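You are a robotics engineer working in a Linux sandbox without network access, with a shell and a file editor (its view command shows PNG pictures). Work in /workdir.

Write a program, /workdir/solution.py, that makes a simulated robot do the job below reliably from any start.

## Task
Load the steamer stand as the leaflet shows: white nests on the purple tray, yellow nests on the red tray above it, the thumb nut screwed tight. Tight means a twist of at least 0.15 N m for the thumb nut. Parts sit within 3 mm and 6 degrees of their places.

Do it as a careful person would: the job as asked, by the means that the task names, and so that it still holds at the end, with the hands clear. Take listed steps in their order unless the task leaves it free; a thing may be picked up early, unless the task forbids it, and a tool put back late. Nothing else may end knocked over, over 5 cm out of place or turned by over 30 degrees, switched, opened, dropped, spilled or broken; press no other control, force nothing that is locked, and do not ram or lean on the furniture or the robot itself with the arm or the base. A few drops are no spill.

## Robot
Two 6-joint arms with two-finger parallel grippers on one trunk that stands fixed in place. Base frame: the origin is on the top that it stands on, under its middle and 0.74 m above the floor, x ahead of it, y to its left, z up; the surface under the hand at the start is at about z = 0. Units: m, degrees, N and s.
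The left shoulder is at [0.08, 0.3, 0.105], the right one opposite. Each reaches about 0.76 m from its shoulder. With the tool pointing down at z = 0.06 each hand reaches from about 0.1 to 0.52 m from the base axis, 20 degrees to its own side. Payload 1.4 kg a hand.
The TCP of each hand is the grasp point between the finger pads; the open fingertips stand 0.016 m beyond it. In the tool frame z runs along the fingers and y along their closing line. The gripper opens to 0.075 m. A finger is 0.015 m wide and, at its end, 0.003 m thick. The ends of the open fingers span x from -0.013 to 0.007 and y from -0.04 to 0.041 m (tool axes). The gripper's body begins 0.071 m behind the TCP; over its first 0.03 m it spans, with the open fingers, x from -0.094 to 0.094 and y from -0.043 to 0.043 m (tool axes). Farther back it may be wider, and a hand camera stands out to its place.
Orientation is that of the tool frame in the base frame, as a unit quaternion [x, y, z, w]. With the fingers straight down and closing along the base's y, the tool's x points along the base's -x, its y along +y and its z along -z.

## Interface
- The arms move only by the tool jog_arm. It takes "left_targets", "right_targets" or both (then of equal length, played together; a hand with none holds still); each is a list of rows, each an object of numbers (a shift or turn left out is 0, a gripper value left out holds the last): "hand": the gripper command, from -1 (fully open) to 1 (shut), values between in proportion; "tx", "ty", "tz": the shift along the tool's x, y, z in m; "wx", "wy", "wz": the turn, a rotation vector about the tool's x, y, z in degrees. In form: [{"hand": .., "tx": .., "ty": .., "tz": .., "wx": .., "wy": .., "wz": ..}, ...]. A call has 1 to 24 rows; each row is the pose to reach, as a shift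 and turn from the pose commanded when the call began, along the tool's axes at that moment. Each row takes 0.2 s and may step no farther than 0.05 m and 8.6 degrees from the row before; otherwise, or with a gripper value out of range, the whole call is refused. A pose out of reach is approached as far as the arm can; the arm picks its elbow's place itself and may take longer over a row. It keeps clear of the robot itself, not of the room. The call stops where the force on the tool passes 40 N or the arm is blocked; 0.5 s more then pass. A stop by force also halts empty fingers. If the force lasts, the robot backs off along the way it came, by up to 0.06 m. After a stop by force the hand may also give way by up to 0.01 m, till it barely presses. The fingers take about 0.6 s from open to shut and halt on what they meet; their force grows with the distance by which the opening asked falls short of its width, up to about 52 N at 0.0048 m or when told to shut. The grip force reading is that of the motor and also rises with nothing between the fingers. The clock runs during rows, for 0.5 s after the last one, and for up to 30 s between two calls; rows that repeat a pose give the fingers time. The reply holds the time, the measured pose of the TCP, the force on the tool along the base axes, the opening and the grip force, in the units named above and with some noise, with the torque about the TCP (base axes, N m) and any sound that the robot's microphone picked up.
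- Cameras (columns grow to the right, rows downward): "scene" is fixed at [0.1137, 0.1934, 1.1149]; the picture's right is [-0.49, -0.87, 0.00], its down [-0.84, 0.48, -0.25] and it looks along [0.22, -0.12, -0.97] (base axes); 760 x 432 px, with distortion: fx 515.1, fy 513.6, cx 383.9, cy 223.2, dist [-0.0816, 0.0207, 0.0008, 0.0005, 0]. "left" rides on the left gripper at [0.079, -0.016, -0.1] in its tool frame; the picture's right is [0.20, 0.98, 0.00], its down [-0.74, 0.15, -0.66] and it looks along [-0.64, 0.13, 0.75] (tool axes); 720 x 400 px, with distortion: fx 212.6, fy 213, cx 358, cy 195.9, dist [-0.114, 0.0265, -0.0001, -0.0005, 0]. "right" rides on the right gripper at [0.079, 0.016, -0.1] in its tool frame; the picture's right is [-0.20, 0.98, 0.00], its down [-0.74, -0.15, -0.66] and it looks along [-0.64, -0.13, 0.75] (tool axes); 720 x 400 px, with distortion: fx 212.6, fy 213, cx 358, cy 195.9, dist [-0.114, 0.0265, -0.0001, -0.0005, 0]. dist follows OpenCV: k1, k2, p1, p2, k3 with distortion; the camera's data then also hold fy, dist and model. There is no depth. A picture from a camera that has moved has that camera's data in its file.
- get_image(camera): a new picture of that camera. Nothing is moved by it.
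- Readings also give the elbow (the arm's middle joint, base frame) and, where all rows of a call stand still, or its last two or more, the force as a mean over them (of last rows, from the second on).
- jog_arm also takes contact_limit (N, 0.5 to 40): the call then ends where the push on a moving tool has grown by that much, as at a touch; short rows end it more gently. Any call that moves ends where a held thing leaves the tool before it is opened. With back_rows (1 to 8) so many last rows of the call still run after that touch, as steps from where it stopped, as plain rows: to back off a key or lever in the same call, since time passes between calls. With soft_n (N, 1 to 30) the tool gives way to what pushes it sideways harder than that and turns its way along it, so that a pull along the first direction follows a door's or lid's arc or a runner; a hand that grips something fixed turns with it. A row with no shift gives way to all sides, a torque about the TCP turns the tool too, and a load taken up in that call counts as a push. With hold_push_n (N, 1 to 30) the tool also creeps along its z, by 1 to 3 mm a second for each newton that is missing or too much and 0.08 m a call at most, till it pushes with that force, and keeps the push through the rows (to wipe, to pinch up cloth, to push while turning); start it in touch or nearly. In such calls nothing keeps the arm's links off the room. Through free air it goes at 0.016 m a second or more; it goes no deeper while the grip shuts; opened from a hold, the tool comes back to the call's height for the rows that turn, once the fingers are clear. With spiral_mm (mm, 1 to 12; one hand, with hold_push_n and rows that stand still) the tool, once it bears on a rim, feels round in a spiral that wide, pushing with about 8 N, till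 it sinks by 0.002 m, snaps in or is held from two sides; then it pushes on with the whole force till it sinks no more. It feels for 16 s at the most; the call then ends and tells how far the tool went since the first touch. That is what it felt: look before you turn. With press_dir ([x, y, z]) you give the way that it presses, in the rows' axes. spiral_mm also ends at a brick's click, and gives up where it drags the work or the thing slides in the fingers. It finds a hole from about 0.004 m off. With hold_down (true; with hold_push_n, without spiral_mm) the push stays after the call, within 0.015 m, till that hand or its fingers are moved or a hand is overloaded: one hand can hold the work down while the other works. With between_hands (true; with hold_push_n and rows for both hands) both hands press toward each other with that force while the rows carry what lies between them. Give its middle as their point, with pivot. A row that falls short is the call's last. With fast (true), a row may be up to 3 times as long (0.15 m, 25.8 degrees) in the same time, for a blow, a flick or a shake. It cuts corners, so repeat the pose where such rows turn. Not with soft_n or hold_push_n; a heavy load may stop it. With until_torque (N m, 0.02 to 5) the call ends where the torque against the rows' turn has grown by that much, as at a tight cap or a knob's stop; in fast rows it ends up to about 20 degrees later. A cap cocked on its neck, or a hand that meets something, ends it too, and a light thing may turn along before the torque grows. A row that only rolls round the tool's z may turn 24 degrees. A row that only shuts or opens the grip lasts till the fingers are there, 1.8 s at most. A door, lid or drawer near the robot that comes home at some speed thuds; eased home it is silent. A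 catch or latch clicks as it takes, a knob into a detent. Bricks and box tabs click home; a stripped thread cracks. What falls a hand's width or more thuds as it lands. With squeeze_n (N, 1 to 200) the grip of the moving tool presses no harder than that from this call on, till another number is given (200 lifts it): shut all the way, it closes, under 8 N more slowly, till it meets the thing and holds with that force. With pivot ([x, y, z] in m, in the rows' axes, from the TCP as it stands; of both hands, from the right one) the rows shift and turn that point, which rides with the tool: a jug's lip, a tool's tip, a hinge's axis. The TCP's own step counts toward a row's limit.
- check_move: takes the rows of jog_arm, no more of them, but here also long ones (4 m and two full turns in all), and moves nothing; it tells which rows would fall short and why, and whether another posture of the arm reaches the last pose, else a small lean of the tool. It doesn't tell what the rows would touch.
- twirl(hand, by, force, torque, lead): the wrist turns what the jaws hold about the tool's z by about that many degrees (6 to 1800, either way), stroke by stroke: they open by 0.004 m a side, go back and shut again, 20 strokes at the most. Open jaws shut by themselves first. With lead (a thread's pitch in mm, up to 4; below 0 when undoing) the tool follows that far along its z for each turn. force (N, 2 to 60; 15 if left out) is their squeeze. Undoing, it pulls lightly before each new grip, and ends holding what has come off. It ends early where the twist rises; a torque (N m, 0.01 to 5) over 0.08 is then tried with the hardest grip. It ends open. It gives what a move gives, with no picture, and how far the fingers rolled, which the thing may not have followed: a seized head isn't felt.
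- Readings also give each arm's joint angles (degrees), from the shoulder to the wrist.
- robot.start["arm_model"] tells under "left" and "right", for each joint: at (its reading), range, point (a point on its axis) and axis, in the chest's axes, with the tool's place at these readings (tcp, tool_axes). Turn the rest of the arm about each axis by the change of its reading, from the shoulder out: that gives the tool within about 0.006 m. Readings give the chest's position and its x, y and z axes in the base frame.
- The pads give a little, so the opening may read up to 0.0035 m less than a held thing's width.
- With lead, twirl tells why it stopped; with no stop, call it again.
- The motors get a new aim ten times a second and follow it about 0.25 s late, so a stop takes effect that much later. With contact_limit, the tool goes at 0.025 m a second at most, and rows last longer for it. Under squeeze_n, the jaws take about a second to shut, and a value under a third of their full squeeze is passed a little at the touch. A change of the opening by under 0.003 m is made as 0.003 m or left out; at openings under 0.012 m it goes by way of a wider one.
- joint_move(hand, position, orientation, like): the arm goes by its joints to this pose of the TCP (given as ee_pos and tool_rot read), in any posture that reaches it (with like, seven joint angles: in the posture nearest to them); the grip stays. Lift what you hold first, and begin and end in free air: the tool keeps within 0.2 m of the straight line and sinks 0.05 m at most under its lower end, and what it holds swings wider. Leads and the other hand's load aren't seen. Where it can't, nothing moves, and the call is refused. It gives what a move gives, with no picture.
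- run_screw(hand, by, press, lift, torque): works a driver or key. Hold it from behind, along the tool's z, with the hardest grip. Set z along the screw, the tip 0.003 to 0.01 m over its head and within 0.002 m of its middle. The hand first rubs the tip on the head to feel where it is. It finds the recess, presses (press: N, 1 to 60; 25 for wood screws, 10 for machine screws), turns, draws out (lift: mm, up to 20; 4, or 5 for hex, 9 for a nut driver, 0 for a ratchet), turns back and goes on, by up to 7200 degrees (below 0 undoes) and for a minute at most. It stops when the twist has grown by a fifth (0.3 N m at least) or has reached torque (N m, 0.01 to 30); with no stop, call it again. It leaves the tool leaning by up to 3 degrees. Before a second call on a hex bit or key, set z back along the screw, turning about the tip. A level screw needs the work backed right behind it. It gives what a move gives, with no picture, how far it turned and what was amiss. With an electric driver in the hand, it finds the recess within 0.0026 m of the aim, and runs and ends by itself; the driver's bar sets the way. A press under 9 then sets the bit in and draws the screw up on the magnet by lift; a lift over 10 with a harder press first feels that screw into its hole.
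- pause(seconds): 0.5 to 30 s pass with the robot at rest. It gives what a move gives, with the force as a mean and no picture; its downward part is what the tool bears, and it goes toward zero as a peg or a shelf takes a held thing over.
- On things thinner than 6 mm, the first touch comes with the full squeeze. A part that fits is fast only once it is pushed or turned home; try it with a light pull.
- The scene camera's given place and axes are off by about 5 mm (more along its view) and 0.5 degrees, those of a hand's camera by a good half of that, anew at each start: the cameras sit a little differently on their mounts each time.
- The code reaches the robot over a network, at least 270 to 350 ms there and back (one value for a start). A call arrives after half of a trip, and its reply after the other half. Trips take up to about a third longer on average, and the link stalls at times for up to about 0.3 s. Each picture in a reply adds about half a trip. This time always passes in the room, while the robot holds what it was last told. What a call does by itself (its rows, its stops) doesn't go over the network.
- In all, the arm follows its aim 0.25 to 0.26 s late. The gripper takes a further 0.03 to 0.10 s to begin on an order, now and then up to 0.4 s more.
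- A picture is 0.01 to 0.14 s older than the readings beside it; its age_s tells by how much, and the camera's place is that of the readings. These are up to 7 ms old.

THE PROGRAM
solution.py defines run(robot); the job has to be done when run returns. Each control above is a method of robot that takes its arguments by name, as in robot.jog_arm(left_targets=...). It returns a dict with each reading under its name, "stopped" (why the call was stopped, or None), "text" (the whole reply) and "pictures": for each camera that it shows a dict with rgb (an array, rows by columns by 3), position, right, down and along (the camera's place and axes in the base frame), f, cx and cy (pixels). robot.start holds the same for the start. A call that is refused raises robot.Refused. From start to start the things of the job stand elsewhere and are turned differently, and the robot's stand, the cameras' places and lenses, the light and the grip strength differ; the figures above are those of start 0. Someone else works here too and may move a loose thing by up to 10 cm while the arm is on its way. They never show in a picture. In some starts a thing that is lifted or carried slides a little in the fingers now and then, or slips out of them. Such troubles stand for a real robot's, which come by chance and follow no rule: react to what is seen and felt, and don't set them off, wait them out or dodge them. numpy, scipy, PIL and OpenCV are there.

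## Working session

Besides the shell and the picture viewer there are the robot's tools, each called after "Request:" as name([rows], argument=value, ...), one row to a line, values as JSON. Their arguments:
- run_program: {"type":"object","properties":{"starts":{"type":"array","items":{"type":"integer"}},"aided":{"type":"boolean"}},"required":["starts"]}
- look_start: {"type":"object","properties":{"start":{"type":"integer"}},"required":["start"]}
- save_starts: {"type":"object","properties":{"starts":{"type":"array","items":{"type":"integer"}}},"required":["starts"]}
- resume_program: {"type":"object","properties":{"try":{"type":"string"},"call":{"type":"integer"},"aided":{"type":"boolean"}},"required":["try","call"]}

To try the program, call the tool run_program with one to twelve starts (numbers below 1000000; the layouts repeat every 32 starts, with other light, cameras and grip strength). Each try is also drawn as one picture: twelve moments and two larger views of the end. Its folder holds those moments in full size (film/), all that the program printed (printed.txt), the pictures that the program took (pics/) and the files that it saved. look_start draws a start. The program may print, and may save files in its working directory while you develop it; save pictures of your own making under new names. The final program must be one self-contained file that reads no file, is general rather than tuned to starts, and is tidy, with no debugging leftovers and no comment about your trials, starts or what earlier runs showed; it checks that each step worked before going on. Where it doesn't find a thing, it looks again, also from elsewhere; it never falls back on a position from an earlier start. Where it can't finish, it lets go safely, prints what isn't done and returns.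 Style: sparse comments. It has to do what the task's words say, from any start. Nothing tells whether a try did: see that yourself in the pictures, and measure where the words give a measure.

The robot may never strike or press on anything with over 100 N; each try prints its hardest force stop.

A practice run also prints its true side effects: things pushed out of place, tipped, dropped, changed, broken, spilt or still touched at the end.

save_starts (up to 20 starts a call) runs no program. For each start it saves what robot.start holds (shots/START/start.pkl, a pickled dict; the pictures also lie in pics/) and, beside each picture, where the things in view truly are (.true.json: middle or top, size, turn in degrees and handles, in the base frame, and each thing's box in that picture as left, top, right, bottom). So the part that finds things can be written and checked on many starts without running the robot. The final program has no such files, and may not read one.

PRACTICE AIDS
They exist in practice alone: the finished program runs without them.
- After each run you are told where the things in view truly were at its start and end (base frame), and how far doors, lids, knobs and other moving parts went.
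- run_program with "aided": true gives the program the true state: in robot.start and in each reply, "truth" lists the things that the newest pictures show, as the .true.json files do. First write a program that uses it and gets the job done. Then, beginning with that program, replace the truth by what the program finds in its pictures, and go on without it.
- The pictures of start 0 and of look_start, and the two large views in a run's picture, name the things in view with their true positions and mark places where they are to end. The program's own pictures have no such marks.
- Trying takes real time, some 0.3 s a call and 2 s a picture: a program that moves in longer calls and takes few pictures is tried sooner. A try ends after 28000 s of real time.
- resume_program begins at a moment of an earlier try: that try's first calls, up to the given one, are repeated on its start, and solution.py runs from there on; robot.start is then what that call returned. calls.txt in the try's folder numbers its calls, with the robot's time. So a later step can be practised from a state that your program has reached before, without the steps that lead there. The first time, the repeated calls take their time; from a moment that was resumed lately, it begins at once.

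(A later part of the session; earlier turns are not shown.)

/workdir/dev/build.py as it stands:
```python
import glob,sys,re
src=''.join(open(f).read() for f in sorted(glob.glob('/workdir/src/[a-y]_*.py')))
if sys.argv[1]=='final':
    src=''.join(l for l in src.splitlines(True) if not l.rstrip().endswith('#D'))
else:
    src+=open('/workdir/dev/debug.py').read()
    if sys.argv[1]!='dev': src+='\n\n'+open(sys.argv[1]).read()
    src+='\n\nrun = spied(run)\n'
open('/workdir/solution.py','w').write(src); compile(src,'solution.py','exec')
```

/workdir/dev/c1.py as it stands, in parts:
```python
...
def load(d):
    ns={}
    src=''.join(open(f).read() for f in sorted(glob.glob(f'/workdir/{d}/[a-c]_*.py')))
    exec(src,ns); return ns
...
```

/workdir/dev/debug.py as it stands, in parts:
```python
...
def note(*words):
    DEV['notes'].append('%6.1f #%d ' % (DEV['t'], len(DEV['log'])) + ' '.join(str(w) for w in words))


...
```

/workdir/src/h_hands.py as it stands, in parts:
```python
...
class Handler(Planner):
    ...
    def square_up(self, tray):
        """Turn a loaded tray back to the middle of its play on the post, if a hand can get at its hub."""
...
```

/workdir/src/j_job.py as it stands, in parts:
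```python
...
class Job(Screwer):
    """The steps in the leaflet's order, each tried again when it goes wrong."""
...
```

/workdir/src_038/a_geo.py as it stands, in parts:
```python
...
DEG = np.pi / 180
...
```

```bash
cd /workdir && cat > dev/x16.py <<'EOF'
_check, _middle = Job.check_tier, middle_of_play


def messy(self, arm, kind):
    global middle_of_play
    top = self.top()
    if top.is_tray and not hasattr(top, 'messed'):
        top.messed = True
        _check(self, arm, kind)
        centred, way = top.centred, self.dice.choice([-6, 6, -3, 3]) * DEG
        middle_of_play = lambda turn_to, yaw: way
        try:
            self.square_up(top)
        finally:
            middle_of_play, top.centred = _middle, centred
        note('MESSED', way / DEG)
    _check(self, arm, kind)


Job.check_tier = messy
EOF
python dev/build.py dev/x16.py
```

```text
(no output)
```

Request:
run_program(starts=[448,450,466,309], aided=true)

```text
start 448: the program ran to its end; ended at 1531 s after 694 calls; force stops 0; side effects: none; picture: runs/039_start448/film.png
truly, at the start (base frame, m): steamer stand middle [0.321, 0.129, 0.074], turned -85.0 degrees; purple lined steaming tray middle [0.339, 0.401, 0.025], turned -82.0 degrees; white noodle nest middle [0.138, 0.166, 0.009], turned -73.0 degrees; white noodle nest middle [0.494, 0.116, 0.009], turned -37.0 degrees; white noodle nest middle [0.524, 0.337, 0.009], turned 63.0 degrees; white noodle nest middle [0.613, 0.425, 0.009], turned 100.0 degrees; red lined steaming tray middle [0.266, -0.128, 0.025], turned 50.0 degrees; yellow noodle nest middle [0.46, -0.027, 0.009], turned -132.0 degrees; yellow noodle nest middle [0.506, -0.279, 0.009], turned -162.0 degrees; yellow noodle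 nest middle [0.472, -0.192, 0.009], turned -67.0 degrees; yellow noodle nest middle [0.609, -0.218, 0.009], turned -69.0 degrees; thumb nut middle [0.183, 0.264, 0.012], turned -162.0 degrees; plunger cap middle [0.375, 0.56, 0.011], turned 90.0 degrees; steamer leaflet middle [0.678, 0.122, 0.133], turned -89.0 degrees; stiff dough ball middle [0.265, 0.595, 0.023], turned 90.0 degrees; plunger peg middle [0.375, 0.635, 0.053], turned 90.0 degrees
truly, at the end (base frame, m): purple lined steaming tray middle [0.321, 0.128, 0.057], turned -175.0 degrees; red lined steaming tray middle [0.32, 0.129, 0.107], turned 95.0 degrees; yellow noodle nest middle [0.378, 0.133, 0.097], turned -103.0 degrees; yellow noodle nest middle [0.261, 0.124, 0.097], turned -128.0 degrees; yellow noodle nest middle [0.325, 0.071, 0.097], turned -13.0 degrees; yellow noodle nest middle [0.315, 0.186, 0.097], turned -5.0 degrees; thumb nut middle [0.321, 0.129, 0.144], turned 0.0 degrees; stiff dough ball middle [0.265, 0.595, 0.023], turned 90.0 degrees; stiff dough ball middle [0.265, 0.655, 0.023], turned 90.0 degrees; stiff dough ball middle [0.265, 0.715, 0.023], turned 90.0 degrees; plunger peg middle [0.375, 0.635, 0.053], turned 90.0 degrees; plunger cap middle [0.375, 0.56, 0.011], turned 90.0 degrees
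The stand is loaded and the thumb nut is tight.

start 450: the program ran to its end; ended at 1702 s after 783 calls; force stops 0; side effects: none; picture: runs/039_start450/film.png
truly, at the start (base frame, m): steamer stand middle [0.179, -0.017, 0.074], turned -54.0 degrees; purple lined steaming tray middle [0.336, 0.234, 0.025], turned 1.0 degrees; white noodle nest middle [0.499, -0.033, 0.009], turned 83.0 degrees; white noodle nest middle [0.352, 0.03, 0.009], turned -54.0 degrees; white noodle nest middle [0.638, 0.26, 0.009], turned 45.0 degrees; white noodle nest middle [0.49, 0.075, 0.009], turned 114.0 degrees; red lined steaming tray middle [0.236, -0.343, 0.025], turned -173.0 degrees; yellow noodle nest middle [0.457, -0.207, 0.009], turned -28.0 degrees; yellow noodle nest middle [0.41, -0.117, 0.009], turned 8.0 degrees; yellow noodle nest middle [0.49, -0.311, 0.009], turned -166.0 degrees; yellow noodle nest middle [0.426, -0.501, 0.009], turned 138.0 degrees; thumb nut middle [0.215, -0.187, 0.012], turned -77.0 degrees; plunger cap middle [0.375, 0.41, 0.011], turned 90.0 degrees; plunger peg middle [0.375, 0.485, 0.053], turned 90.0 degrees; stiff dough ball middle [0.265, 0.445, 0.023], turned 90.0 degrees; stiff dough ball middle [0.265, 0.505, 0.023], turned 90.0 degrees
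truly, at the end (base frame, m): purple lined steaming tray middle [0.179, -0.017, 0.057], turned -55.0 degrees; red lined steaming tray middle [0.179, -0.017, 0.107], turned -55.0 degrees; yellow noodle nest middle [0.132, -0.05, 0.097], turned -2.0 degrees; yellow noodle nest middle [0.226, 0.017, 0.097], turned 40.0 degrees; yellow noodle nest middle [0.212, -0.065, 0.097], turned -67.0 degrees; yellow noodle nest middle [0.145, 0.031, 0.097], turned -81.0 degrees; thumb nut middle [0.179, -0.017, 0.144], turned -36.0 degrees; stiff dough ball middle [0.265, 0.565, 0.023], turned 90.0 degrees; stiff dough ball middle [0.265, 0.505, 0.023], turned 90.0 degrees; stiff dough ball middle [0.265, 0.445, 0.023], turned 90.0 degrees; plunger peg middle [0.375, 0.485, 0.053], turned 90.0 degrees; knurled collar middle [0.375, 0.575, 0.007], turned 90.0 degrees; plunger cap middle [0.375, 0.41, 0.011], turned 90.0 degrees
The stand is loaded and the thumb nut is tight.

start 466: the program ran to its end; ended at 1527 s after 712 calls; force stops 0; side effects: none; picture: runs/039_start466/film.png
truly, at the start (base frame, m): steamer stand middle [0.363, 0.148, 0.074], turned -94.0 degrees; purple lined steaming tray middle [0.303, 0.384, 0.025], turned 67.0 degrees; white noodle nest middle [0.503, 0.208, 0.009], turned 78.0 degrees; white noodle nest middle [0.482, 0.29, 0.009], turned 101.0 degrees; white noodle nest middle [0.495, 0.425, 0.009], turned 123.0 degrees; white noodle nest middle [0.565, 0.579, 0.009], turned -15.0 degrees; red lined steaming tray middle [0.226, -0.118, 0.025], turned -74.0 degrees; yellow noodle nest middle [0.502, 0.049, 0.009], turned 67.0 degrees; yellow noodle nest middle [0.419, -0.196, 0.009], turned 19.0 degrees;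 yellow noodle nest middle [0.443, -0.096, 0.009], turned -156.0 degrees; yellow noodle nest middle [0.671, -0.13, 0.009], turned 122.0 degrees; thumb nut middle [0.216, 0.148, 0.012], turned 24.0 degrees; steamer leaflet middle [0.663, 0.176, 0.133], turned -92.0 degrees; plunger cap middle [0.375, 0.61, 0.011], turned 90.0 degrees; stiff dough ball middle [0.265, 0.645, 0.023], turned 90.0 degrees; plunger peg middle [0.375, 0.685, 0.053], turned 90.0 degrees
truly, at the end (base frame, m): purple lined steaming tray middle [0.363, 0.148, 0.057], turned -4.0 degrees; red lined steaming tray middle [0.363, 0.148, 0.107], turned -4.0 degrees; yellow noodle nest middle [0.422, 0.144, 0.097], turned 29.0 degrees; yellow noodle nest middle [0.368, 0.205, 0.097], turned 12.0 degrees; yellow noodle nest middle [0.36, 0.089, 0.097], turned -129.0 degrees; yellow noodle nest middle [0.307, 0.152, 0.097], turned -176.0 degrees; thumb nut middle [0.363, 0.148, 0.144], turned -28.0 degrees; stiff dough ball middle [0.265, 0.645, 0.023], turned 90.0 degrees; stiff dough ball middle [0.265, 0.705, 0.023], turned 90.0 degrees; stiff dough ball middle [0.265, 0.765, 0.023], turned 90.0 degrees; plunger peg middle [0.375, 0.685, 0.053], turned 90.0 degrees; plunger cap middle [0.375, 0.61, 0.011], turned 90.0 degrees
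The stand is loaded and the thumb nut is tight.

start 309: the program ran to its end; ended at 1575 s after 717 calls; force stops 0; side effects: none; picture: runs/039_start309/film.png
truly, at the start (base frame, m): steamer stand middle [0.21, -0.198, 0.074], turned 84.0 degrees; purple lined steaming tray middle [0.201, 0.067, 0.025], turned -121.0 degrees; white noodle nest middle [0.377, -0.152, 0.009], turned -21.0 degrees; white noodle nest middle [0.455, -0.037, 0.009], turned -23.0 degrees; white noodle nest middle [0.415, 0.047, 0.009], turned 170.0 degrees; white noodle nest middle [0.427, 0.175, 0.009], turned 131.0 degrees; red lined steaming tray middle [0.181, -0.496, 0.025], turned 164.0 degrees; yellow noodle nest middle [0.469, -0.176, 0.009], turned 168.0 degrees; yellow noodle nest middle [0.414, -0.401, 0.009], turned -7.0 degrees; yellow noodle nest middle [0.414, -0.261, 0.009], turned 175.0 degrees; thumb nut middle [0.322, -0.326, 0.012], turned -20.0 degrees; plunger peg middle [0.325, 0.335, 0.053], turned 90.0 degrees; plunger cap middle [0.325, 0.26, 0.011], turned 90.0 degrees; pale plunger bar middle [0.435, 0.39, 0.008], turned -91.0 degrees; knurled collar middle [0.325, 0.425, 0.007], turned 90.0 degrees; stiff dough ball middle [0.215, 0.295, 0.023], turned 90.0 degrees
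truly, at the end (base frame, m): steamer stand middle [0.21, -0.198, 0.074], turned 84.0 degrees; purple lined steaming tray middle [0.21, -0.198, 0.057], turned -97.0 degrees; white noodle nest middle [0.268, -0.205, 0.047], turned -17.0 degrees; white noodle nest middle [0.203, -0.255, 0.047], turned 62.0 degrees; white noodle nest middle [0.152, -0.192, 0.047], turned 130.0 degrees; white noodle nest middle [0.218, -0.139, 0.047], turned 66.0 degrees; red lined steaming tray middle [0.211, -0.198, 0.107], turned -96.0 degrees; yellow noodle nest middle [0.269, -0.203, 0.097], turned -176.0 degrees; yellow noodle nest middle [0.218, -0.14, 0.097], turned 45.0 degrees; yellow noodle nest middle [0.154, -0.192, 0.097], turned 172.0 degrees; yellow noodle nest middle [0.205, -0.255, 0.097], turned 121.0 degrees; thumb nut middle [0.21, -0.198, 0.144], turned -58.0 degrees; stiff dough ball middle [0.215, 0.415, 0.023], turned 90.0 degrees; stiff dough ball middle [0.215, 0.355, 0.023], turned 90.0 degrees; stiff dough ball middle [0.215, 0.295, 0.023], turned 90.0 degrees; knurled collar middle [0.325, 0.425, 0.007], turned 90.0 degrees
The stand is loaded and the thumb nut is tight.
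```

```bash
cd /workdir; python dev/score.py 039; for s in 448 450 466 309; do echo $s; grep "TIER\|SQUARE\|MESSED\|   turn \|down 0.106" runs/039_start$s/notes.txt | cut -c1-150; done
```

```text
039_start309 1 0 2 1 | 1 1 1 1 | tray tilts [0, 0] nut z 0.144 stud tries 3 lowered 8 troubles []
039_start448 1 0 0 0 | 1 1 0 1 | tray tilts [0, 0] nut z 0.144 stud tries 3 lowered 8 troubles []
039_start450 1 1 1 2 | 1 1 1 1 | tray tilts [0, 0] nut z 0.144 stud tries 3 lowered 9 troubles []
039_start466 1 1 1 2 | 1 1 2 2 | tray tilts [0, 0] nut z 0.144 stud tries 3 lowered 9 troubles []
448
 345.9 #150 TIER stand -0.3 TRUE [0.321, 0.129, 0.074] err [-11.01  -2.43  -0.32] yaw -85/-0 tilt 0
 410.0 #182 down 0.106 7 [-0.07 -0.41 -0.04  0.34  0.06  7.14] [-0.5, 1.5, -1.1] TRUE [0.321, 0.129, 0.074] err [-10.99  -2.84  -0.45] yaw -85/-0 tilt
 415.1 #184 down 0.106 -7 [-0.71  0.18  0.8  -0.14 -0.16 -2.52] [1.1, -1.9, 0.2] TRUE [0.321, 0.129, 0.074] err [-10.99  -2.84  -0.45] yaw -85/-0 tilt
 419.8 #186 down 0.106 9 [-0.33 -0.18 -0.27 -0.01  0.24  8.88] [0.0, 0.7, 0.2] TRUE [0.321, 0.129, 0.074] err [-10.99  -2.84  -0.45] yaw -85/-0 tilt 0
 424.8 #188 down 0.106 -5 [-0.24  0.08  0.74 -0.09 -0.12 -2.76] [-1.4, -0.1, -2.9] TRUE [0.321, 0.129, 0.074] err [-10.99  -2.84  -0.45] yaw -85/-0 ti
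 626.1 #299 TIER purple 0.3 TRUE [0.32, 0.129, 0.057] err [-9.4  -2.71  0.39] yaw -175/-86 tilt 0
 626.1 #299 SQUARE purple left 2.5983569278423735 40.0 TRUE [0.32, 0.129, 0.057] err [-9.4  -2.71  0.39] yaw -175/-86 tilt 0 -85.83022598274691
 646.1 #309    turn -3.0 -2.904318127795143 [0.0, -0.04, 0.02] [-0.5, -0.4, 0.6]
 650.4 #312 MESSED -3.0
 659.4 #318 TIER purple -2.8 TRUE [0.321, 0.129, 0.057] err [-9.92 -3.21  0.15] yaw -178/-89 tilt 0
 659.4 #318 SQUARE purple right 2.5945655723692505 40.0 TRUE [0.321, 0.129, 0.057] err [-9.92 -3.21  0.15] yaw -178/-89 tilt 0 -85.83022598274691
 699.4 #333    turn 7.0 6.364706829362628 [0.09, -0.09, -0.04] [-1.2, -1.4, -0.7]
 703.8 #334    turn -7.0 -5.772015879905542 [0.07, -0.03, 0.3] [0.3, -0.6, -0.4]
 706.4 #335    turn 0.29634547472854317 -0.0695668357705207 [0.04, -0.07, -0.09] [-0.7, -0.2, -0.9]
 733.8 #346 TIER purple 0.2 TRUE [0.321, 0.128, 0.057] err [-8.93 -2.15  0.14] yaw -175/-86 tilt 0
 785.2 #372 down 0.106 7 [ 0.74  0.63  3.35 -0.13 -0.03  6.15] [-0.3, -0.7, -0.8] TRUE [0.321, 0.128, 0.057] err [-8.78 -2.13  0.07] yaw -175/-86 tilt
 790.2 #374 down 0.106 -7 [ 0.11  0.89  1.62  0.1   0.34 -5.59] [-1.4, -0.3, 0.0] TRUE [0.321, 0.128, 0.057] err [-8.78 -2.13  0.07] yaw -175/-86 tilt
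1042.8 #501 TIER red 0.3 TRUE [0.321, 0.129, 0.107] err [-9.1  -1.8   0.27] yaw 95/95 tilt 0
1042.8 #501 SQUARE red left 1.5543009182886207 10.0 TRUE [0.321, 0.129, 0.107] err [-9.1  -1.8   0.27] yaw 95/95 tilt 0 94.48314756544069
1062.1 #511    turn -6.0 -5.301328756635751 [0.19, -0.03, 0.16] [0.7, -0.7, 0.6]
1066.3 #514 MESSED -6.0
1076.2 #520 TIER red -4.6 TRUE [0.321, 0.129, 0.107] err [-10.14  -2.57   0.19] yaw 91/90 tilt 0
1076.2 #520 SQUARE red left 1.5654252566359472 10.0 TRUE [0.321, 0.129, 0.107] err [-10.14  -2.57   0.19] yaw 91/90 tilt 0 94.48314756544069
1095.5 #530    turn 7.0 6.8244653760637775 [-0.02, 0.03, -0.04] [0.3, 0.4, 0.5]
1099.7 #531    turn -7.0 -4.785352161829573 [0.1, 0.0, 0.32] [0.1, -0.7, -0.4]
1103.8 #532    turn 8.019556607117101 7.162782463272848 [-0.05, -0.04, -0.09] [-0.5, 0.5, -0.5]
1108.2 #533    turn -5.980443392882898 -4.314601966548162 [-0.03, 0.03, 0.25] [0.0, 0.0, -0.5]
1110.9 #534    turn 1.4240902483623423 1.4226730459475883 [-0.06, 0.01, -0.02] [-0.3, 1.5, -0.1]
1128.2 #546 TIER red 0.1 TRUE [0.32, 0.129, 0.107] err [-9.33 -2.38  0.2 ] yaw 95/94 tilt 0
450
 346.4 #152 TIER stand 0.1 TRUE [0.179, -0.017, 0.074] err [-11.89   5.96  -0.32] yaw -54/0 tilt 0
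 412.7 #189 down 0.106 3 [ 0.48 -0.77  0.01  0.13 -0.12  2.8 ] [1.5, -0.9, -0.3] TRUE [0.179, -0.017, 0.074] err [-12.46   5.74  -0.34] yaw -54/0 tilt
 417.6 #191 down 0.106 -11 [ 1.04 -0.34  0.22 -0.42 -0.18 -8.2 ] [-0.1, -1.3, -2.1] TRUE [0.179, -0.017, 0.074] err [-12.46   5.74  -0.34] yaw -54/0 t
 422.2 #193 down 0.106 4 [ 0.89 -0.72  0.13  0.31 -0.27  3.59] [0.6, 0.3, -0.7] TRUE [0.179, -0.017, 0.074] err [-12.46   5.74  -0.34] yaw -54/0 tilt 
 427.0 #195 down 0.106 -10 [ 0.92 -0.18  0.26 -0.2  -0.16 -8.15] [-0.6, -0.6, -1.1] TRUE [0.179, -0.017, 0.074] err [-12.46   5.74  -0.34] yaw -54/0 t
 695.1 #333 TIER purple 0.2 TRUE [0.179, -0.017, 0.057] err [-12.33   6.75   0.26] yaw -54/-53 tilt 0
 695.1 #333 SQUARE purple right 2.6102704814139237 40.0 TRUE [0.179, -0.017, 0.057] err [-12.33   6.75   0.26] yaw -54/-53 tilt 0 -53.210409620516074
 709.8 #342    turn -3.0 -2.4544102205193905 [0.05, 0.05, 0.04] [1.0, -2.2, -1.0]
 713.9 #345 MESSED -3.0
 723.1 #351 TIER purple -2.6 TRUE [0.179, -0.017, 0.057] err [-12.24   6.42   0.1 ] yaw -57/-56 tilt 0
 723.1 #351 SQUARE purple right 2.60990600427998 40.0 TRUE [0.179, -0.017, 0.057] err [-12.24   6.42   0.1 ] yaw -57/-56 tilt 0 -53.210409620516074
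 738.8 #360    turn 7.0 6.514349259327108 [0.04, -0.09, -0.11] [-0.5, -0.2, 0.6]
 743.0 #361    turn -7.0 -5.967050921651848 [-0.01, 0.07, 0.18] [0.9, 0.8, 0.7]
 745.7 #362    turn 0.27364916883763046 -0.0004961614175030471 [0.09, -0.06, -0.05] [-0.9, -0.8, 0.8]
 764.6 #374 TIER purple 3.0 TRUE [0.179, -0.018, 0.057] err [-12.19   7.34  -0.01] yaw -54/-53 tilt 0
 764.6 #374 SQUARE purple right 2.5922797228431365 40.0 TRUE [0.179, -0.018, 0.057] err [-12.19   7.34  -0.01] yaw -54/-53 tilt 0 -55.756721562270805
 780.2 #383    turn 7.0 6.456692145032178 [-0.07, -0.11, -0.15] [0.0, 0.8, 0.3]
 784.4 #384    turn -7.0 -5.931317205733064 [0.15, 0.1, 0.27] [1.7, -1.5, 0.5]
 787.0 #385    turn 0.2626874696495568 0.1658252385379829 [0.05, -0.02, 0.0] [0.0, -1.1, -0.3]
 800.2 #394 TIER purple 0.1 TRUE [0.179, -0.017, 0.057] err [-12.46   6.84  -0.01] yaw -55/-53 tilt 0
 859.1 #421 down 0.106 7 [ 0.47  1.14  5.07  0.11 -0.44  5.63] [-1.5, -2.1, -0.4] TRUE [0.179, -0.017, 0.057] err [-12.19   6.74   0.07] yaw -55/-53 t
 863.7 #423 down 0.106 -7 [ 0.04  1.01  2.52 -0.12  0.19 -5.45] [-0.7, -0.7, -0.1] TRUE [0.179, -0.017, 0.057] err [-12.19   6.74   0.07] yaw -55/-53 
1108.1 #564 TIER red 0.0 TRUE [0.179, -0.017, 0.107] err [-12.2    6.88   0.38] yaw -54/127 tilt 0
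1108.1 #564 SQUARE red left 1.4861056134035016 10.0 TRUE [0.179, -0.017, 0.107] err [-12.2    6.88   0.38] yaw -54/127 tilt 0 127.23942642164855
1148.5 #580    turn -6.0 -5.302833261884666 [0.01, 0.05, 0.11] [-0.2, 0.1, 0.2]
1152.9 #583 MESSED -6.0
1187.2 #598 TIER red -4.7 TRUE [0.179, -0.017, 0.107] err [-12.54   6.47   0.06] yaw -59/123 tilt 0
1187.2 #598 SQUARE red left 1.5042624182802693 10.0 TRUE [0.179, -0.017, 0.107] err [-12.54   6.47   0.06] yaw -59/123 tilt 0 127.23942642164855
1222.2 #611    turn 7.0 6.875616366043191 [-0.02, 0.02, -0.02] [-0.2, -0.2, -0.1]
1226.5 #612    turn -7.0 -5.003368730741627 [0.0, -0.02, 0.31] [-1.0, -1.9, 0.3]
1230.5 #613    turn 7.936123817650782 6.970632577267244 [-0.05, 0.13, -0.11] [1.4, 0.0, -0.7]
1234.8 #614    turn -6.063876182349218 -4.67844020334294 [0.0, -0.01, 0.27] [-1.0, -1.3, 0.0]
1237.4 #615    turn 1.1460961869621518 1.1477312151971844 [-0.08, 0.02, -0.03] [0.1, 1.0, 0.4]
1266.6 #627 TIER red -0.4 TRUE [0.178, -0.017, 0.107] err [-11.89   6.08   0.3 ] yaw -55/126 tilt 0
466
 336.3 #149 TIER stand -0.2 TRUE [0.363, 0.148, 0.074] err [-2.77  5.79 -0.38] yaw -94/-0 tilt 0
 392.8 #178 down 0.106 7 [-0.24 -0.38 -0.1   0.27 -0.17  6.19] [-0.7, 0.8, -0.5] TRUE [0.363, 0.148, 0.074] err [-2.73  5.8  -0.47] yaw -94/-0 tilt 0
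 397.5 #180 down 0.106 -7 [ 0.25  0.59 -0.33 -0.15  0.1  -5.58] [-0.7, -0.8, -2.4] TRUE [0.363, 0.148, 0.074] err [-2.73  5.8  -0.47] yaw -94/-0 tilt 
 599.1 #293 TIER purple -0.1 TRUE [0.363, 0.147, 0.057] err [-1.2   5.94  0.12] yaw -4/-3 tilt 0
 599.1 #293 SQUARE purple left 2.6113449331919165 40.0 TRUE [0.363, 0.147, 0.057] err [-1.2   5.94  0.12] yaw -4/-3 tilt 0 -2.6414019224561076
 615.1 #302    turn -3.0 -2.51417325256437 [-0.01, -0.1, 0.05] [-2.0, -0.4, 0.4]
 619.1 #305 MESSED -3.0
 629.7 #311 TIER purple -2.4 TRUE [0.363, 0.147, 0.057] err [-1.69  6.42  0.05] yaw -6/-5 tilt 0
 629.7 #311 SQUARE purple left 2.6139261739110315 40.0 TRUE [0.363, 0.147, 0.057] err [-1.69  6.42  0.05] yaw -6/-5 tilt 0 -2.6414019224561076
 646.5 #320    turn 7.0 7.195660999512462 [-0.01, 0.0, 0.01] [0.0, 0.2, 0.7]
 650.9 #321    turn -7.0 -5.615230891992286 [0.12, -0.03, 0.25] [-0.4, -0.5, -0.2]
 653.8 #322    turn 0.7902150537600883 0.5152537652178454 [-0.07, -0.11, -0.01] [-0.6, 1.2, -0.3]
 672.4 #332 TIER purple 0.0 TRUE [0.363, 0.148, 0.057] err [-1.59  5.66  0.2 ] yaw -4/-3 tilt 0
 744.4 #366 down 0.106 7 [-0.65  1.    2.13 -0.24  0.01  5.89] [-1.3, 0.7, -0.6] TRUE [0.363, 0.148, 0.057] err [-1.65  5.91  0.17] yaw -4/-3 tilt 0
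 749.0 #368 down 0.106 -7 [ 0.2   0.52 -0.5   0.1  -0.06 -5.69] [-1.0, -0.9, -2.2] TRUE [0.363, 0.148, 0.057] err [-1.65  5.91  0.17] yaw -4/-3 tilt 0
1055.2 #521 TIER red -0.2 TRUE [0.363, 0.147, 0.107] err [-2.22  6.27  0.11] yaw -4/87 tilt 0
1055.2 #521 SQUARE red left 1.5815802507692096 14.999999999999998 TRUE [0.363, 0.147, 0.107] err [-2.22  6.27  0.11] yaw -4/87 tilt 0 87.3705209405527
1069.0 #530    turn -6.0 -5.069378909515308 [0.01, -0.08, 0.15] [-0.2, -1.0, -0.3]
1073.0 #533 MESSED -6.0
1082.2 #539 TIER red -4.2 TRUE [0.363, 0.148, 0.107] err [-2.02  6.32  0.27] yaw -8/83 tilt 0
1082.2 #539 SQUARE red left 1.5938456811687378 14.999999999999998 TRUE [0.363, 0.148, 0.107] err [-2.02  6.32  0.27] yaw -8/83 tilt 0 87.3705209405527
1100.3 #549    turn 7.0 7.086262156941463 [0.01, -0.04, 0.02] [0.4, -0.1, 0.2]
1104.7 #550    turn -7.0 -4.820550125271736 [-0.02, -0.02, 0.36] [-2.1, 0.1, 1.0]
1108.7 #551    turn 8.132856015834864 7.449538024523603 [-0.15, 0.12, -0.15] [1.8, -0.4, 0.7]
1113.0 #552    turn -5.8671439841651365 -4.296375220084872 [0.0, -0.08, 0.25] [1.4, -1.1, 1.4]
1115.6 #553    turn 1.5765814022193654 1.7827805614681944 [-0.03, -0.01, -0.02] [-0.6, 0.5, -1.2]
1127.2 #562 TIER red 0.0 TRUE [0.363, 0.148, 0.107] err [-1.88  6.05  0.09] yaw -4/88 tilt 0
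309
 345.9 #150 TIER stand 1.4 TRUE [0.21, -0.198, 0.074] err [6.24 8.07 0.13] yaw 84/1 tilt 0
 391.7 #175 down 0.106 11 [ 0.43  0.86  2.25 -0.22 -0.24  9.09] [0.4, 3.2, -2.7] TRUE [0.21, -0.198, 0.074] err [6.27 8.29 0.1 ] yaw 84/1 tilt 0
 396.4 #177 down 0.106 -3 [ 0.93 -0.6  -4.    0.19 -0.3  -2.33] [-0.3, 2.3, -2.5] TRUE [0.21, -0.198, 0.074] err [6.27 8.29 0.1 ] yaw 84/1 tilt 0
 630.0 #296 TIER purple -0.3 TRUE [0.211, -0.199, 0.057] err [4.78 8.85 0.16] yaw -96/86 tilt 0
 630.0 #296 SQUARE purple left 2.609245048561024 40.0 TRUE [0.211, -0.199, 0.057] err [4.78 8.85 0.16] yaw -96/86 tilt 0 86.44347642031538
 666.0 #309    turn -3.0 -2.4262701261099453 [0.08, 0.03, 0.07] [0.3, 0.2, 0.0]
 670.2 #312 MESSED -3.0
 695.3 #320 TIER purple -2.7 TRUE [0.21, -0.199, 0.057] err [ 5.57  8.59 -0.1 ] yaw -98/84 tilt 0
 695.3 #320 SQUARE purple left 2.60337401436576 40.0 TRUE [0.21, -0.199, 0.057] err [ 5.57  8.59 -0.1 ] yaw -98/84 tilt 0 86.44347642031538
 731.9 #333    turn 7.0 6.137599002106211 [0.0, -0.03, -0.08] [-1.0, 2.6, -0.4]
 736.2 #334    turn -7.0 -5.651735054844156 [-0.01, -0.07, 0.28] [-1.2, -0.9, -0.4]
 738.9 #335    turn 0.24293197363102717 -0.19907222499857796 [-0.1, -0.05, -0.06] [-1.5, 5.0, -0.9]
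 770.3 #347 TIER purple -0.0 TRUE [0.21, -0.198, 0.057] err [4.62 9.05 0.07] yaw -97/85 tilt 0
 832.4 #375 down 0.106 7 [ 0.24  0.98  2.24 -0.16 -0.12  6.31] [-4.6, -0.3, 1.2] TRUE [0.21, -0.198, 0.057] err [4.93 8.79 0.14] yaw -97/85 tilt 0
 837.4 #377 down 0.106 -7 [ 0.22  0.56 -0.09  0.17 -0.06 -5.17] [0.8, -1.6, -2.2] TRUE [0.21, -0.198, 0.057] err [4.93 8.79 0.14] yaw -97/85 tilt 0
1058.2 #500 TIER red 0.2 TRUE [0.211, -0.198, 0.107] err [ 3.73  7.98 -0.02] yaw -96/175 tilt 0
1058.2 #500 SQUARE red right 1.650123725377984 14.999999999999998 TRUE [0.211, -0.198, 0.107] err [ 3.73  7.98 -0.02] yaw -96/175 tilt 0 175.159317473
1078.2 #511    turn -3.0 -2.4693269435270477 [0.04, 0.0, 0.03] [0.7, 0.8, -0.6]
1082.5 #514 MESSED -3.0
1091.4 #520 TIER red -2.2 TRUE [0.21, -0.198, 0.107] err [4.7  8.03 0.05] yaw -99/173 tilt 0
1091.4 #520 SQUARE red right 1.6549307098408306 14.999999999999998 TRUE [0.21, -0.198, 0.107] err [4.7  8.03 0.05] yaw -99/173 tilt 0 175.159317473911
1109.3 #530    turn 7.0 6.592422748882827 [0.0, 0.11, -0.06] [-0.5, -0.5, 0.0]
1113.6 #531    turn -7.0 -5.81553972370424 [0.13, 0.09, 0.17] [0.7, -1.4, -0.6]
1116.3 #532    turn 0.3884415125892934 0.5575157536701014 [0.0, 0.02, -0.01] [1.5, -1.2, -0.4]
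1129.7 #541 TIER red -0.1 TRUE [0.21, -0.198, 0.107] err [4.72 7.64 0.15] yaw -96/176 tilt 0
```

```bash
cd /workdir && awk '/#351 TIER/,/#375/' runs/039_start450/notes.txt | cut -c1-190; echo; awk '/#318 TIER/,/#346 TIER/' runs/039_start448/notes.txt | cut -c1-190; python - <<'EOF'
import pickle
for run,a,b in (('039_start448',296,347),('039_start448',500,548),('039_start450',350,395)):
    st,L=pickle.load(open(f'/workdir/runs/{run}/log.pkl','rb'))
    print(run,[(i+1,[(x['name'][:3],x['yaw']) for x in (r.get('truth') or []) if x['name'].startswith(('steamer stand','purple l','red l')) and x['centre'][2]>.05]) for i,(n,k,r) in enumerate(L) if a<=i<=b and r.get('truth')])
EOF
```

```text
 723.1 #351 TIER purple -2.6 TRUE [0.179, -0.017, 0.057] err [-12.24   6.42   0.1 ] yaw -57/-56 tilt 0
 723.1 #351 SQUARE purple right 2.60990600427998 40.0 TRUE [0.179, -0.017, 0.057] err [-12.24   6.42   0.1 ] yaw -57/-56 tilt 0 -53.210409620516074
 723.1 #351 travel right 33 gap 25.9
 723.1 #352 match right purple 61 85 [ 0.45 -0.1   0.57] [-0.06 -0.06  0.08] True
 723.1 #352 measured right purple off 0.5 from 0.22 mark 15 TRUE [0.179, -0.017, 0.057] err [-12.17   6.31   0.17] yaw -57/-56 tilt 0
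 723.1 #352 travel right 33 gap 25.8
 728.5 #354 match right purple 41 66 [-0.42 -1.18  0.15] [ 0.03 -0.15 -0.03] True
 728.5 #354 measured right purple off 1.3 from 0.17 mark 15 TRUE [0.179, -0.017, 0.057] err [-12.5    6.26   0.22] yaw -57/-56 tilt 0
 731.2 #356 match right purple 41 60 [ 0.27 -0.63  0.26] [ 0.02  0.07 -0.15] True
 731.2 #356 measured right purple off 0.7 from 0.16 mark 15 TRUE [0.179, -0.017, 0.057] err [-12.63   6.16   0.25] yaw -57/-56 tilt 0
 733.6 #358 match right purple 44 59 [-0.24 -0.08  0.09] [0.07 0.04 0.19] True
 733.6 #358 measured right purple off 0.3 from 0.15 mark 15 TRUE [0.179, -0.017, 0.057] err [-12.67   6.18   0.27] yaw -57/-56 tilt 0
 733.6 #358    settle [-0.05 -0.07 -0.48  0.03 -0.    0.01]
 736.0 #359 gripped purple width 26.2 28.1
 738.8 #360    turn 7.0 6.514349259327108 [0.04, -0.09, -0.11] [-0.5, -0.2, 0.6]
 743.0 #361    turn -7.0 -5.967050921651848 [-0.01, 0.07, 0.18] [0.9, 0.8, 0.7]
 745.7 #362    turn 0.27364916883763046 -0.0004961614175030471 [0.09, -0.06, -0.05] [-0.9, -0.8, 0.8]
 745.7 #363 match right purple 19 58 [-0.24 -0.46  0.16] [ 0.28 -0.66 -0.22] False
 749.8 #365 travel right 49 gap 26.0
 754.3 #368 match right purple 36 69 [-0.17 -0.24 -0.03] [ 0.14 -0.09  2.89] False
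 754.3 #368 travel right 14 gap 36.1
 758.9 #371 match right purple 42 61 [ 0.46  0.49 -0.13] [-0.07 -0.06  3.05] True
 758.9 #371 measured right purple off 0.7 from 0.20 mark 16 TRUE [0.179, -0.018, 0.057] err [-12.01   7.12   0.01] yaw -54/-53 tilt 0
 758.9 #371 NEST 61 72 [ 0.29 -0.15  0.07] lean 0.1 TRUE [0.226, 0.016, 0.047] err [-12.87   8.26  -0.29] yaw -21/-53 tilt 0 TRUE [0.179, -0.018, 0.057] err [-12.01   7.12   0.01] yaw -54/-5
 758.9 #371 NEST 78 90 [ 0.12 -1.51  0.04] lean 0.5 TRUE [0.213, -0.066, 0.047] err [-10.86   8.98  -0.29] yaw 140/-53 tilt 0 TRUE [0.179, -0.018, 0.057] err [-12.01   7.12   0.01] yaw -54/-
 758.9 #371 NEST 53 61 [-0.66 -0.1   0.06] lean 0.3 TRUE [0.145, 0.03, 0.047] err [-13.15   5.25  -0.29] yaw -17/-53 tilt 0 TRUE [0.179, -0.018, 0.057] err [-12.01   7.12   0.01] yaw -54/-53
 758.9 #371 NEST 8 8 [0.49 0.05 0.  ] lean 0.0 TRUE [0.132, -0.051, 0.047] err [-11.15   4.97  -0.29] yaw 114/-53 tilt 0 TRUE [0.179, -0.018, 0.057] err [-12.01   7.12   0.01] yaw -54/-53 ti
 758.9 #371 travel right 42 gap 16.9
 764.6 #374 match right purple 55 81 [-0.62  0.07 -0.32] [-0.21 -0.01 -0.07] True
 764.6 #374 measured right purple off 0.6 from 0.24 mark 16 TRUE [0.179, -0.018, 0.057] err [-12.19   7.34  -0.01] yaw -54/-53 tilt 0
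 764.6 #374 NEST 73 90 [ 0.12 -0.22  0.09] lean 0.1 TRUE [0.132, -0.051, 0.047] err [-11.37   5.25  -0.29] yaw 114/-53 tilt 0 TRUE [0.179, -0.018, 0.057] err [-12.19   7.34  -0.01] yaw -54/-
 764.6 #374 TIER purple 3.0 TRUE [0.179, -0.018, 0.057] err [-12.19   7.34  -0.01] yaw -54/-53 tilt 0
 764.6 #374 SQUARE purple right 2.5922797228431365 40.0 TRUE [0.179, -0.018, 0.057] err [-12.19   7.34  -0.01] yaw -54/-53 tilt 0 -55.756721562270805
 764.6 #374 travel right 37 gap 26.4
 764.6 #375 match right purple 56 81 [-0.2  -0.07 -0.07] [-0.47  0.12  0.05] True

 659.4 #318 TIER purple -2.8 TRUE [0.321, 0.129, 0.057] err [-9.92 -3.21  0.15] yaw -178/-89 tilt 0
 659.4 #318 SQUARE purple right 2.5945655723692505 40.0 TRUE [0.321, 0.129, 0.057] err [-9.92 -3.21  0.15] yaw -178/-89 tilt 0 -85.83022598274691
 659.4 #318 travel left 160 gap 16.6
 671.0 #320 travel right 194 gap 17.5
 682.2 #323 travel right 9 gap 15.2
 685.1 #325 match right purple 53 60 [ 0.11 -0.17  0.47] [-0.38 -0.2   0.14] True
 685.1 #325 measured right purple off 0.2 from 0.18 mark 15 TRUE [0.321, 0.129, 0.057] err [-9.98 -3.19  0.23] yaw -178/-89 tilt 0
 687.8 #327 match right purple 56 67 [-0.18 -0.46  0.01] [-0.06  0.07  0.14] True
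 687.8 #327 measured right purple off 0.5 from 0.17 mark 15 TRUE [0.321, 0.129, 0.057] err [-10.    -3.16   0.23] yaw -178/-89 tilt 0
 690.4 #329 match right purple 41 50 [-0.17 -0.69 -0.31] [-0.12 -0.02  0.07] True
 690.4 #329 measured right purple off 0.7 from 0.16 mark 15 TRUE [0.321, 0.129, 0.057] err [-10.01  -3.17   0.21] yaw -178/-89 tilt 0
 690.4 #329    settle [ 1.25  1.15  0.91  0.04  0.01 -0.03]
 692.8 #330    settle [-0.69 -0.86 -0.09 -0.23  0.17 -0.  ]
 694.5 #331    settle [0.1  0.56 0.88 0.05 0.04 0.02]
 696.5 #332 gripped purple width 26.0 30.9
 699.4 #333    turn 7.0 6.364706829362628 [0.09, -0.09, -0.04] [-1.2, -1.4, -0.7]
 703.8 #334    turn -7.0 -5.772015879905542 [0.07, -0.03, 0.3] [0.3, -0.6, -0.4]
 706.4 #335    turn 0.29634547472854317 -0.0695668357705207 [0.04, -0.07, -0.09] [-0.7, -0.2, -0.9]
 706.4 #336 match right purple 44 67 [0.75 1.18 0.36] [-0.01  0.21  2.7 ] True
 706.4 #336 measured right purple off 1.4 from 0.16 mark 16 TRUE [0.321, 0.128, 0.057] err [-8.75 -2.83  0.2 ] yaw -175/-86 tilt 0
 710.7 #338 travel right 193 gap 17.3
 722.0 #340 travel left 132 gap 41.0
 728.5 #343 match left purple 41 60 [-0.55 -0.04 -0.18] [ 0.47 -0.19  0.25] True
 728.5 #343 measured left purple off 0.6 from 0.21 mark 17 TRUE [0.321, 0.128, 0.057] err [-8.86 -2.28  0.  ] yaw -175/-86 tilt 0
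 728.5 #343 NEST 79 84 [ 0.06 -0.33  0.15] lean 0.2 TRUE [0.379, 0.133, 0.047] err [-9.02 -2.91 -0.28] yaw -69/-86 tilt 0 TRUE [0.321, 0.128, 0.057] err [-8.86 -2.28  0.  ] yaw -175/-86 tilt
 728.5 #343 NEST 37 37 [-0.31 -0.18  0.06] lean 0.2 TRUE [0.326, 0.07, 0.047] err [-9.5  -2.11 -0.29] yaw -108/-86 tilt 0 TRUE [0.321, 0.128, 0.057] err [-8.86 -2.28  0.  ] yaw -175/-86 tilt
 728.5 #343 NEST 42 42 [0.73 0.96 0.05] lean 0.3 TRUE [0.264, 0.124, 0.047] err [-9.69 -2.64 -0.31] yaw 81/-86 tilt 0 TRUE [0.321, 0.128, 0.057] err [-8.86 -2.28  0.  ] yaw -175/-86 tilt 0
 728.5 #343 NEST 73 80 [-0.05 -0.04  0.14] lean 0.1 TRUE [0.316, 0.186, 0.047] err [-8.22 -2.44 -0.3 ] yaw 24/-86 tilt 0 TRUE [0.321, 0.128, 0.057] err [-8.86 -2.28  0.  ] yaw -175/-86 tilt 
 728.5 #343 travel left 21 gap 26.1
 733.8 #346 match left purple 44 55 [-0.16 -0.23  0.56] [-0.14 -0.07 -0.19] True
 733.8 #346 measured left purple off 0.3 from 0.21 mark 17 TRUE [0.321, 0.128, 0.057] err [-8.93 -2.15  0.14] yaw -175/-86 tilt 0
 733.8 #346 NEST 87 90 [-0.59 -0.66  0.16] lean 0.2 TRUE [0.326, 0.07, 0.047] err [-9.68 -1.99 -0.16] yaw -108/-86 tilt 0 TRUE [0.321, 0.128, 0.057] err [-8.93 -2.15  0.14] yaw -175/-86 tilt
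 733.8 #346 TIER purple 0.2 TRUE [0.321, 0.128, 0.057] err [-8.93 -2.15  0.14] yaw -175/-86 tilt 0
039_start448 [(297, [('ste', -85.0), ('pur', -175.0)]), (298, [('ste', -85.0), ('pur', -175.0)]), (299, [('ste', -85.0), ('pur', -175.0)]), (300, [('ste', -85.0), ('pur', -175.0)]), (301, [('ste', -85.0), ('pur', -175.0)]), (302, [('ste', -85.0), ('pur', -175.0)]), (303, [('ste', -85.0), ('pur', -175.0)]), (304, [('ste', -85.0), ('pur', -175.0)]), (305, [('ste', -85.0), ('pur', -175.0)]), (306, [('ste', -85.0), ('pur', -175.0)]), (307, [('ste', -85.0), ('pur', -175.0)]), (308, [('ste', -85.0), ('pur', -175.0)]), (309, [('ste', -85.0), ('pur', -178.0)]), (310, [('ste', -85.0), ('pur', -178.0)]), (311, [('ste', -85.0), ('pur', -178.0)]), (312, [('ste', -85.0), ('pur', -178.0)]), (313, [('ste', -85.0), ('pur', -178.0)]), (314, [('ste', -85.0), ('pur', -178.0)]), (315, [('ste', -85.0), ('pur', -178.0)]), (316, [('ste', -85.0), ('pur', -178.0)]), (317, [('ste', -85.0), ('pur', -178.0)]), (318, [('ste', -85.0), ('pur', -178.0)]), (319, [('ste', -85.0), ('pur', -178.0)]), (320, [('ste', -85.0), ('pur', -178.0)]), (321, [('ste', -85.0), ('pur', -178.0)]), (322, [('ste', -85.0), ('pur', -178.0)]), (323, [('ste', -85.0), ('pur', -178.0)]), (324, [('ste', -85.0), ('pur', -178.0)]), (325, [('ste', -85.0), ('pur', -178.0)]), (326, [('ste', -85.0), ('pur', -178.0)]), (327, [('ste', -85.0), ('pur', -178.0)]), (328, [('ste', -85.0), ('pur', -178.0)]), (329, [('ste', -85.0), ('pur', -178.0)]), (330, [('ste', -85.0), ('pur', -178.0)]), (331, [('ste', -85.0), ('pur', -178.0)]), (332, [('ste', -85.0), ('pur', -178.0)]), (333, [('ste', -85.0), ('pur', -171.0)]), (334, [('ste', -85.0), ('pur', 179.0)]), (335, [('ste', -85.0), ('pur', -175.0)]), (336, [('ste', -85.0), ('pur', -175.0)]), (337, [('ste',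 -85.0), ('pur', -175.0)]), (338, [('ste', -85.0), ('pur', -175.0)]), (339, [('ste', -85.0), ('pur', -175.0)]), (340, [('ste', -85.0), ('pur', -175.0)]), (341, [('ste', -85.0), ('pur', -175.0)]), (342, [('ste', -85.0), ('pur', -175.0)]), (343, [('ste', -85.0), ('pur', -175.0)]), (344, [('ste', -85.0), ('pur', -175.0)]), (345, [('ste', -85.0), ('pur', -175.0)]), (346, [('ste', -85.0), ('pur', -175.0)]), (347, [('ste', -85.0), ('pur', -175.0)]), (348, [('ste', -85.0), ('pur', -175.0)])]
039_start448 [(501, [('ste', -85.0), ('pur', -175.0), ('red', 95.0)]), (502, [('ste', -85.0), ('pur', -175.0), ('red', 95.0)]), (503, [('ste', -85.0), ('pur', -175.0), ('red', 95.0)]), (504, [('ste', -85.0), ('pur', -175.0), ('red', 95.0)]), (505, [('ste', -85.0), ('pur', -175.0), ('red', 95.0)]), (506, [('ste', -85.0), ('pur', -175.0), ('red', 95.0)]), (507, [('ste', -85.0), ('pur', -175.0), ('red', 95.0)]), (508, [('ste', -85.0), ('pur', -175.0), ('red', 95.0)]), (509, [('ste', -85.0), ('pur', -175.0), ('red', 95.0)]), (510, [('ste', -85.0), ('pur', -175.0), ('red', 95.0)]), (511, [('ste', -85.0), ('pur', -175.0), ('red', 90.0)]), (512, [('ste', -85.0), ('pur', -175.0), ('red', 90.0)]), (513, [('ste', -85.0), ('pur', -175.0), ('red', 91.0)]), (514, [('ste', -85.0), ('pur', -175.0), ('red', 91.0)]), (515, [('ste', -85.0), ('pur', -175.0), ('red', 91.0)]), (516, [('ste', -85.0), ('pur', -175.0), ('red', 91.0)]), (517, [('ste', -85.0), ('pur', -175.0), ('red', 91.0)]), (518, [('ste', -85.0), ('pur', -175.0), ('red', 91.0)]), (519, [('ste', -85.0), ('pur', -175.0), ('red', 91.0)]), (520, [('ste', -85.0), ('pur', -175.0), ('red', 91.0)]), (521, [('ste', -85.0), ('pur', -175.0), ('red', 91.0)]), (522, [('ste', -85.0), ('pur', -175.0), ('red', 91.0)]), (523, [('ste', -85.0), ('pur', -175.0), ('red',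 91.0)]), (524, [('ste', -85.0), ('pur', -175.0), ('red', 91.0)]), (525, [('ste', -85.0), ('pur', -175.0), ('red', 91.0)]), (526, [('ste', -85.0), ('pur', -175.0), ('red', 91.0)]), (527, [('ste', -85.0), ('pur', -175.0), ('red', 91.0)]), (528, [('ste', -85.0), ('pur', -175.0), ('red', 91.0)]), (529, [('ste', -85.0), ('pur', -175.0), ('red', 91.0)]), (530, [('ste', -85.0), ('pur', -175.0), ('red', 97.0)]), (531, [('ste', -85.0), ('pur', -175.0), ('red', 89.0)]), (532, [('ste', -85.0), ('pur', -175.0), ('red', 101.0)]), (533, [('ste', -85.0), ('pur', -175.0), ('red', 89.0)]), (534, [('ste', -85.0), ('pur', -175.0), ('red', 95.0)]), (535, [('ste', -85.0), ('pur', -175.0), ('red', 95.0)]), (536, [('ste', -85.0), ('pur', -175.0), ('red', 95.0)]), (537, [('ste', -85.0), ('pur', -175.0), ('red', 95.0)]), (538, [('ste', -85.0), ('pur', -175.0), ('red', 95.0)]), (539, [('ste', -85.0), ('pur', -175.0), ('red', 95.0)]), (540, [('ste', -85.0), ('pur', -175.0), ('red', 95.0)]), (541, [('ste', -85.0), ('pur', -175.0), ('red', 95.0)]), (542, [('ste', -85.0), ('pur', -175.0), ('red', 95.0)]), (543, [('ste', -85.0), ('pur', -175.0), ('red', 95.0)]), (544, [('ste', -85.0), ('pur', -175.0), ('red', 95.0)]), (545, [('ste', -85.0), ('pur', -175.0), ('red', 95.0)]), (546, [('ste', -85.0), ('pur', -175.0), ('red', 95.0)]), (547, [('ste', -85.0), ('pur', -175.0), ('red', 95.0)]), (548, [('ste', -85.0), ('pur', -175.0), ('red', 95.0)]), (549, [('ste', -85.0), ('pur', -175.0), ('red', 95.0)])]
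039_start450 [(351, [('ste', -54.0), ('pur', -57.0)]), (352, [('ste', -54.0), ('pur', -57.0)]), (353, [('ste', -54.0), ('pur', -57.0)]), (354, [('ste', -54.0), ('pur', -57.0)]), (355, [('ste', -54.0), ('pur', -57.0)]), (356, [('ste', -54.0), ('pur', -57.0)]), (357, [('ste', -54.0), ('pur', -57.0)]), (358, [('ste', -54.0), ('pur', -57.0)]), (359, [('ste', -54.0), ('pur', -57.0)]), (360, [('ste', -54.0), ('pur', -51.0)]), (361, [('ste', -54.0), ('pur', -60.0)]), (362, [('ste', -54.0), ('pur', -54.0)]), (363, [('ste', -54.0), ('pur', -54.0)]), (364, [('ste', -54.0), ('pur', -54.0)]), (365, [('ste', -54.0), ('pur', -54.0)]), (366, [('ste', -54.0), ('pur', -54.0)]), (367, [('ste', -54.0), ('pur', -54.0)]), (368, [('ste', -54.0), ('pur', -54.0)]), (369, [('ste', -54.0), ('pur', -54.0)]), (370, [('ste', -54.0), ('pur', -54.0)]), (371, [('ste', -54.0), ('pur', -54.0)]), (372, [('ste', -54.0), ('pur', -54.0)]), (373, [('ste', -54.0), ('pur', -54.0)]), (374, [('ste', -54.0), ('pur', -54.0)]), (375, [('ste', -54.0), ('pur', -54.0)]), (376, [('ste', -54.0), ('pur', -54.0)]), (377, [('ste', -54.0), ('pur', -54.0)]), (378, [('ste', -54.0), ('pur', -54.0)]), (379, [('ste', -54.0), ('pur', -54.0)]), (380, [('ste', -54.0), ('pur', -54.0)]), (381, [('ste', -54.0), ('pur', -54.0)]), (382, [('ste', -54.0), ('pur', -54.0)]), (383, [('ste', -54.0), ('pur', -49.0)]), (384, [('ste', -54.0), ('pur', -61.0)]), (385, [('ste', -54.0), ('pur', -55.0)]), (386, [('ste', -54.0), ('pur', -55.0)]), (387, [('ste', -54.0), ('pur', -55.0)]), (388, [('ste', -54.0), ('pur', -55.0)]), (389, [('ste', -54.0), ('pur', -55.0)]), (390, [('ste', -54.0), ('pur', -55.0)]), (391, [('ste', -54.0), ('pur', -55.0)]), (392, [('ste', -54.0), ('pur', -55.0)]), (393, [('ste', -54.0), ('pur', -55.0)]), (394, [('ste', -54.0), ('pur',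 -55.0)]), (395, [('ste', -54.0), ('pur', -55.0)]), (396, [('ste', -54.0), ('pur', -55.0)])]
```

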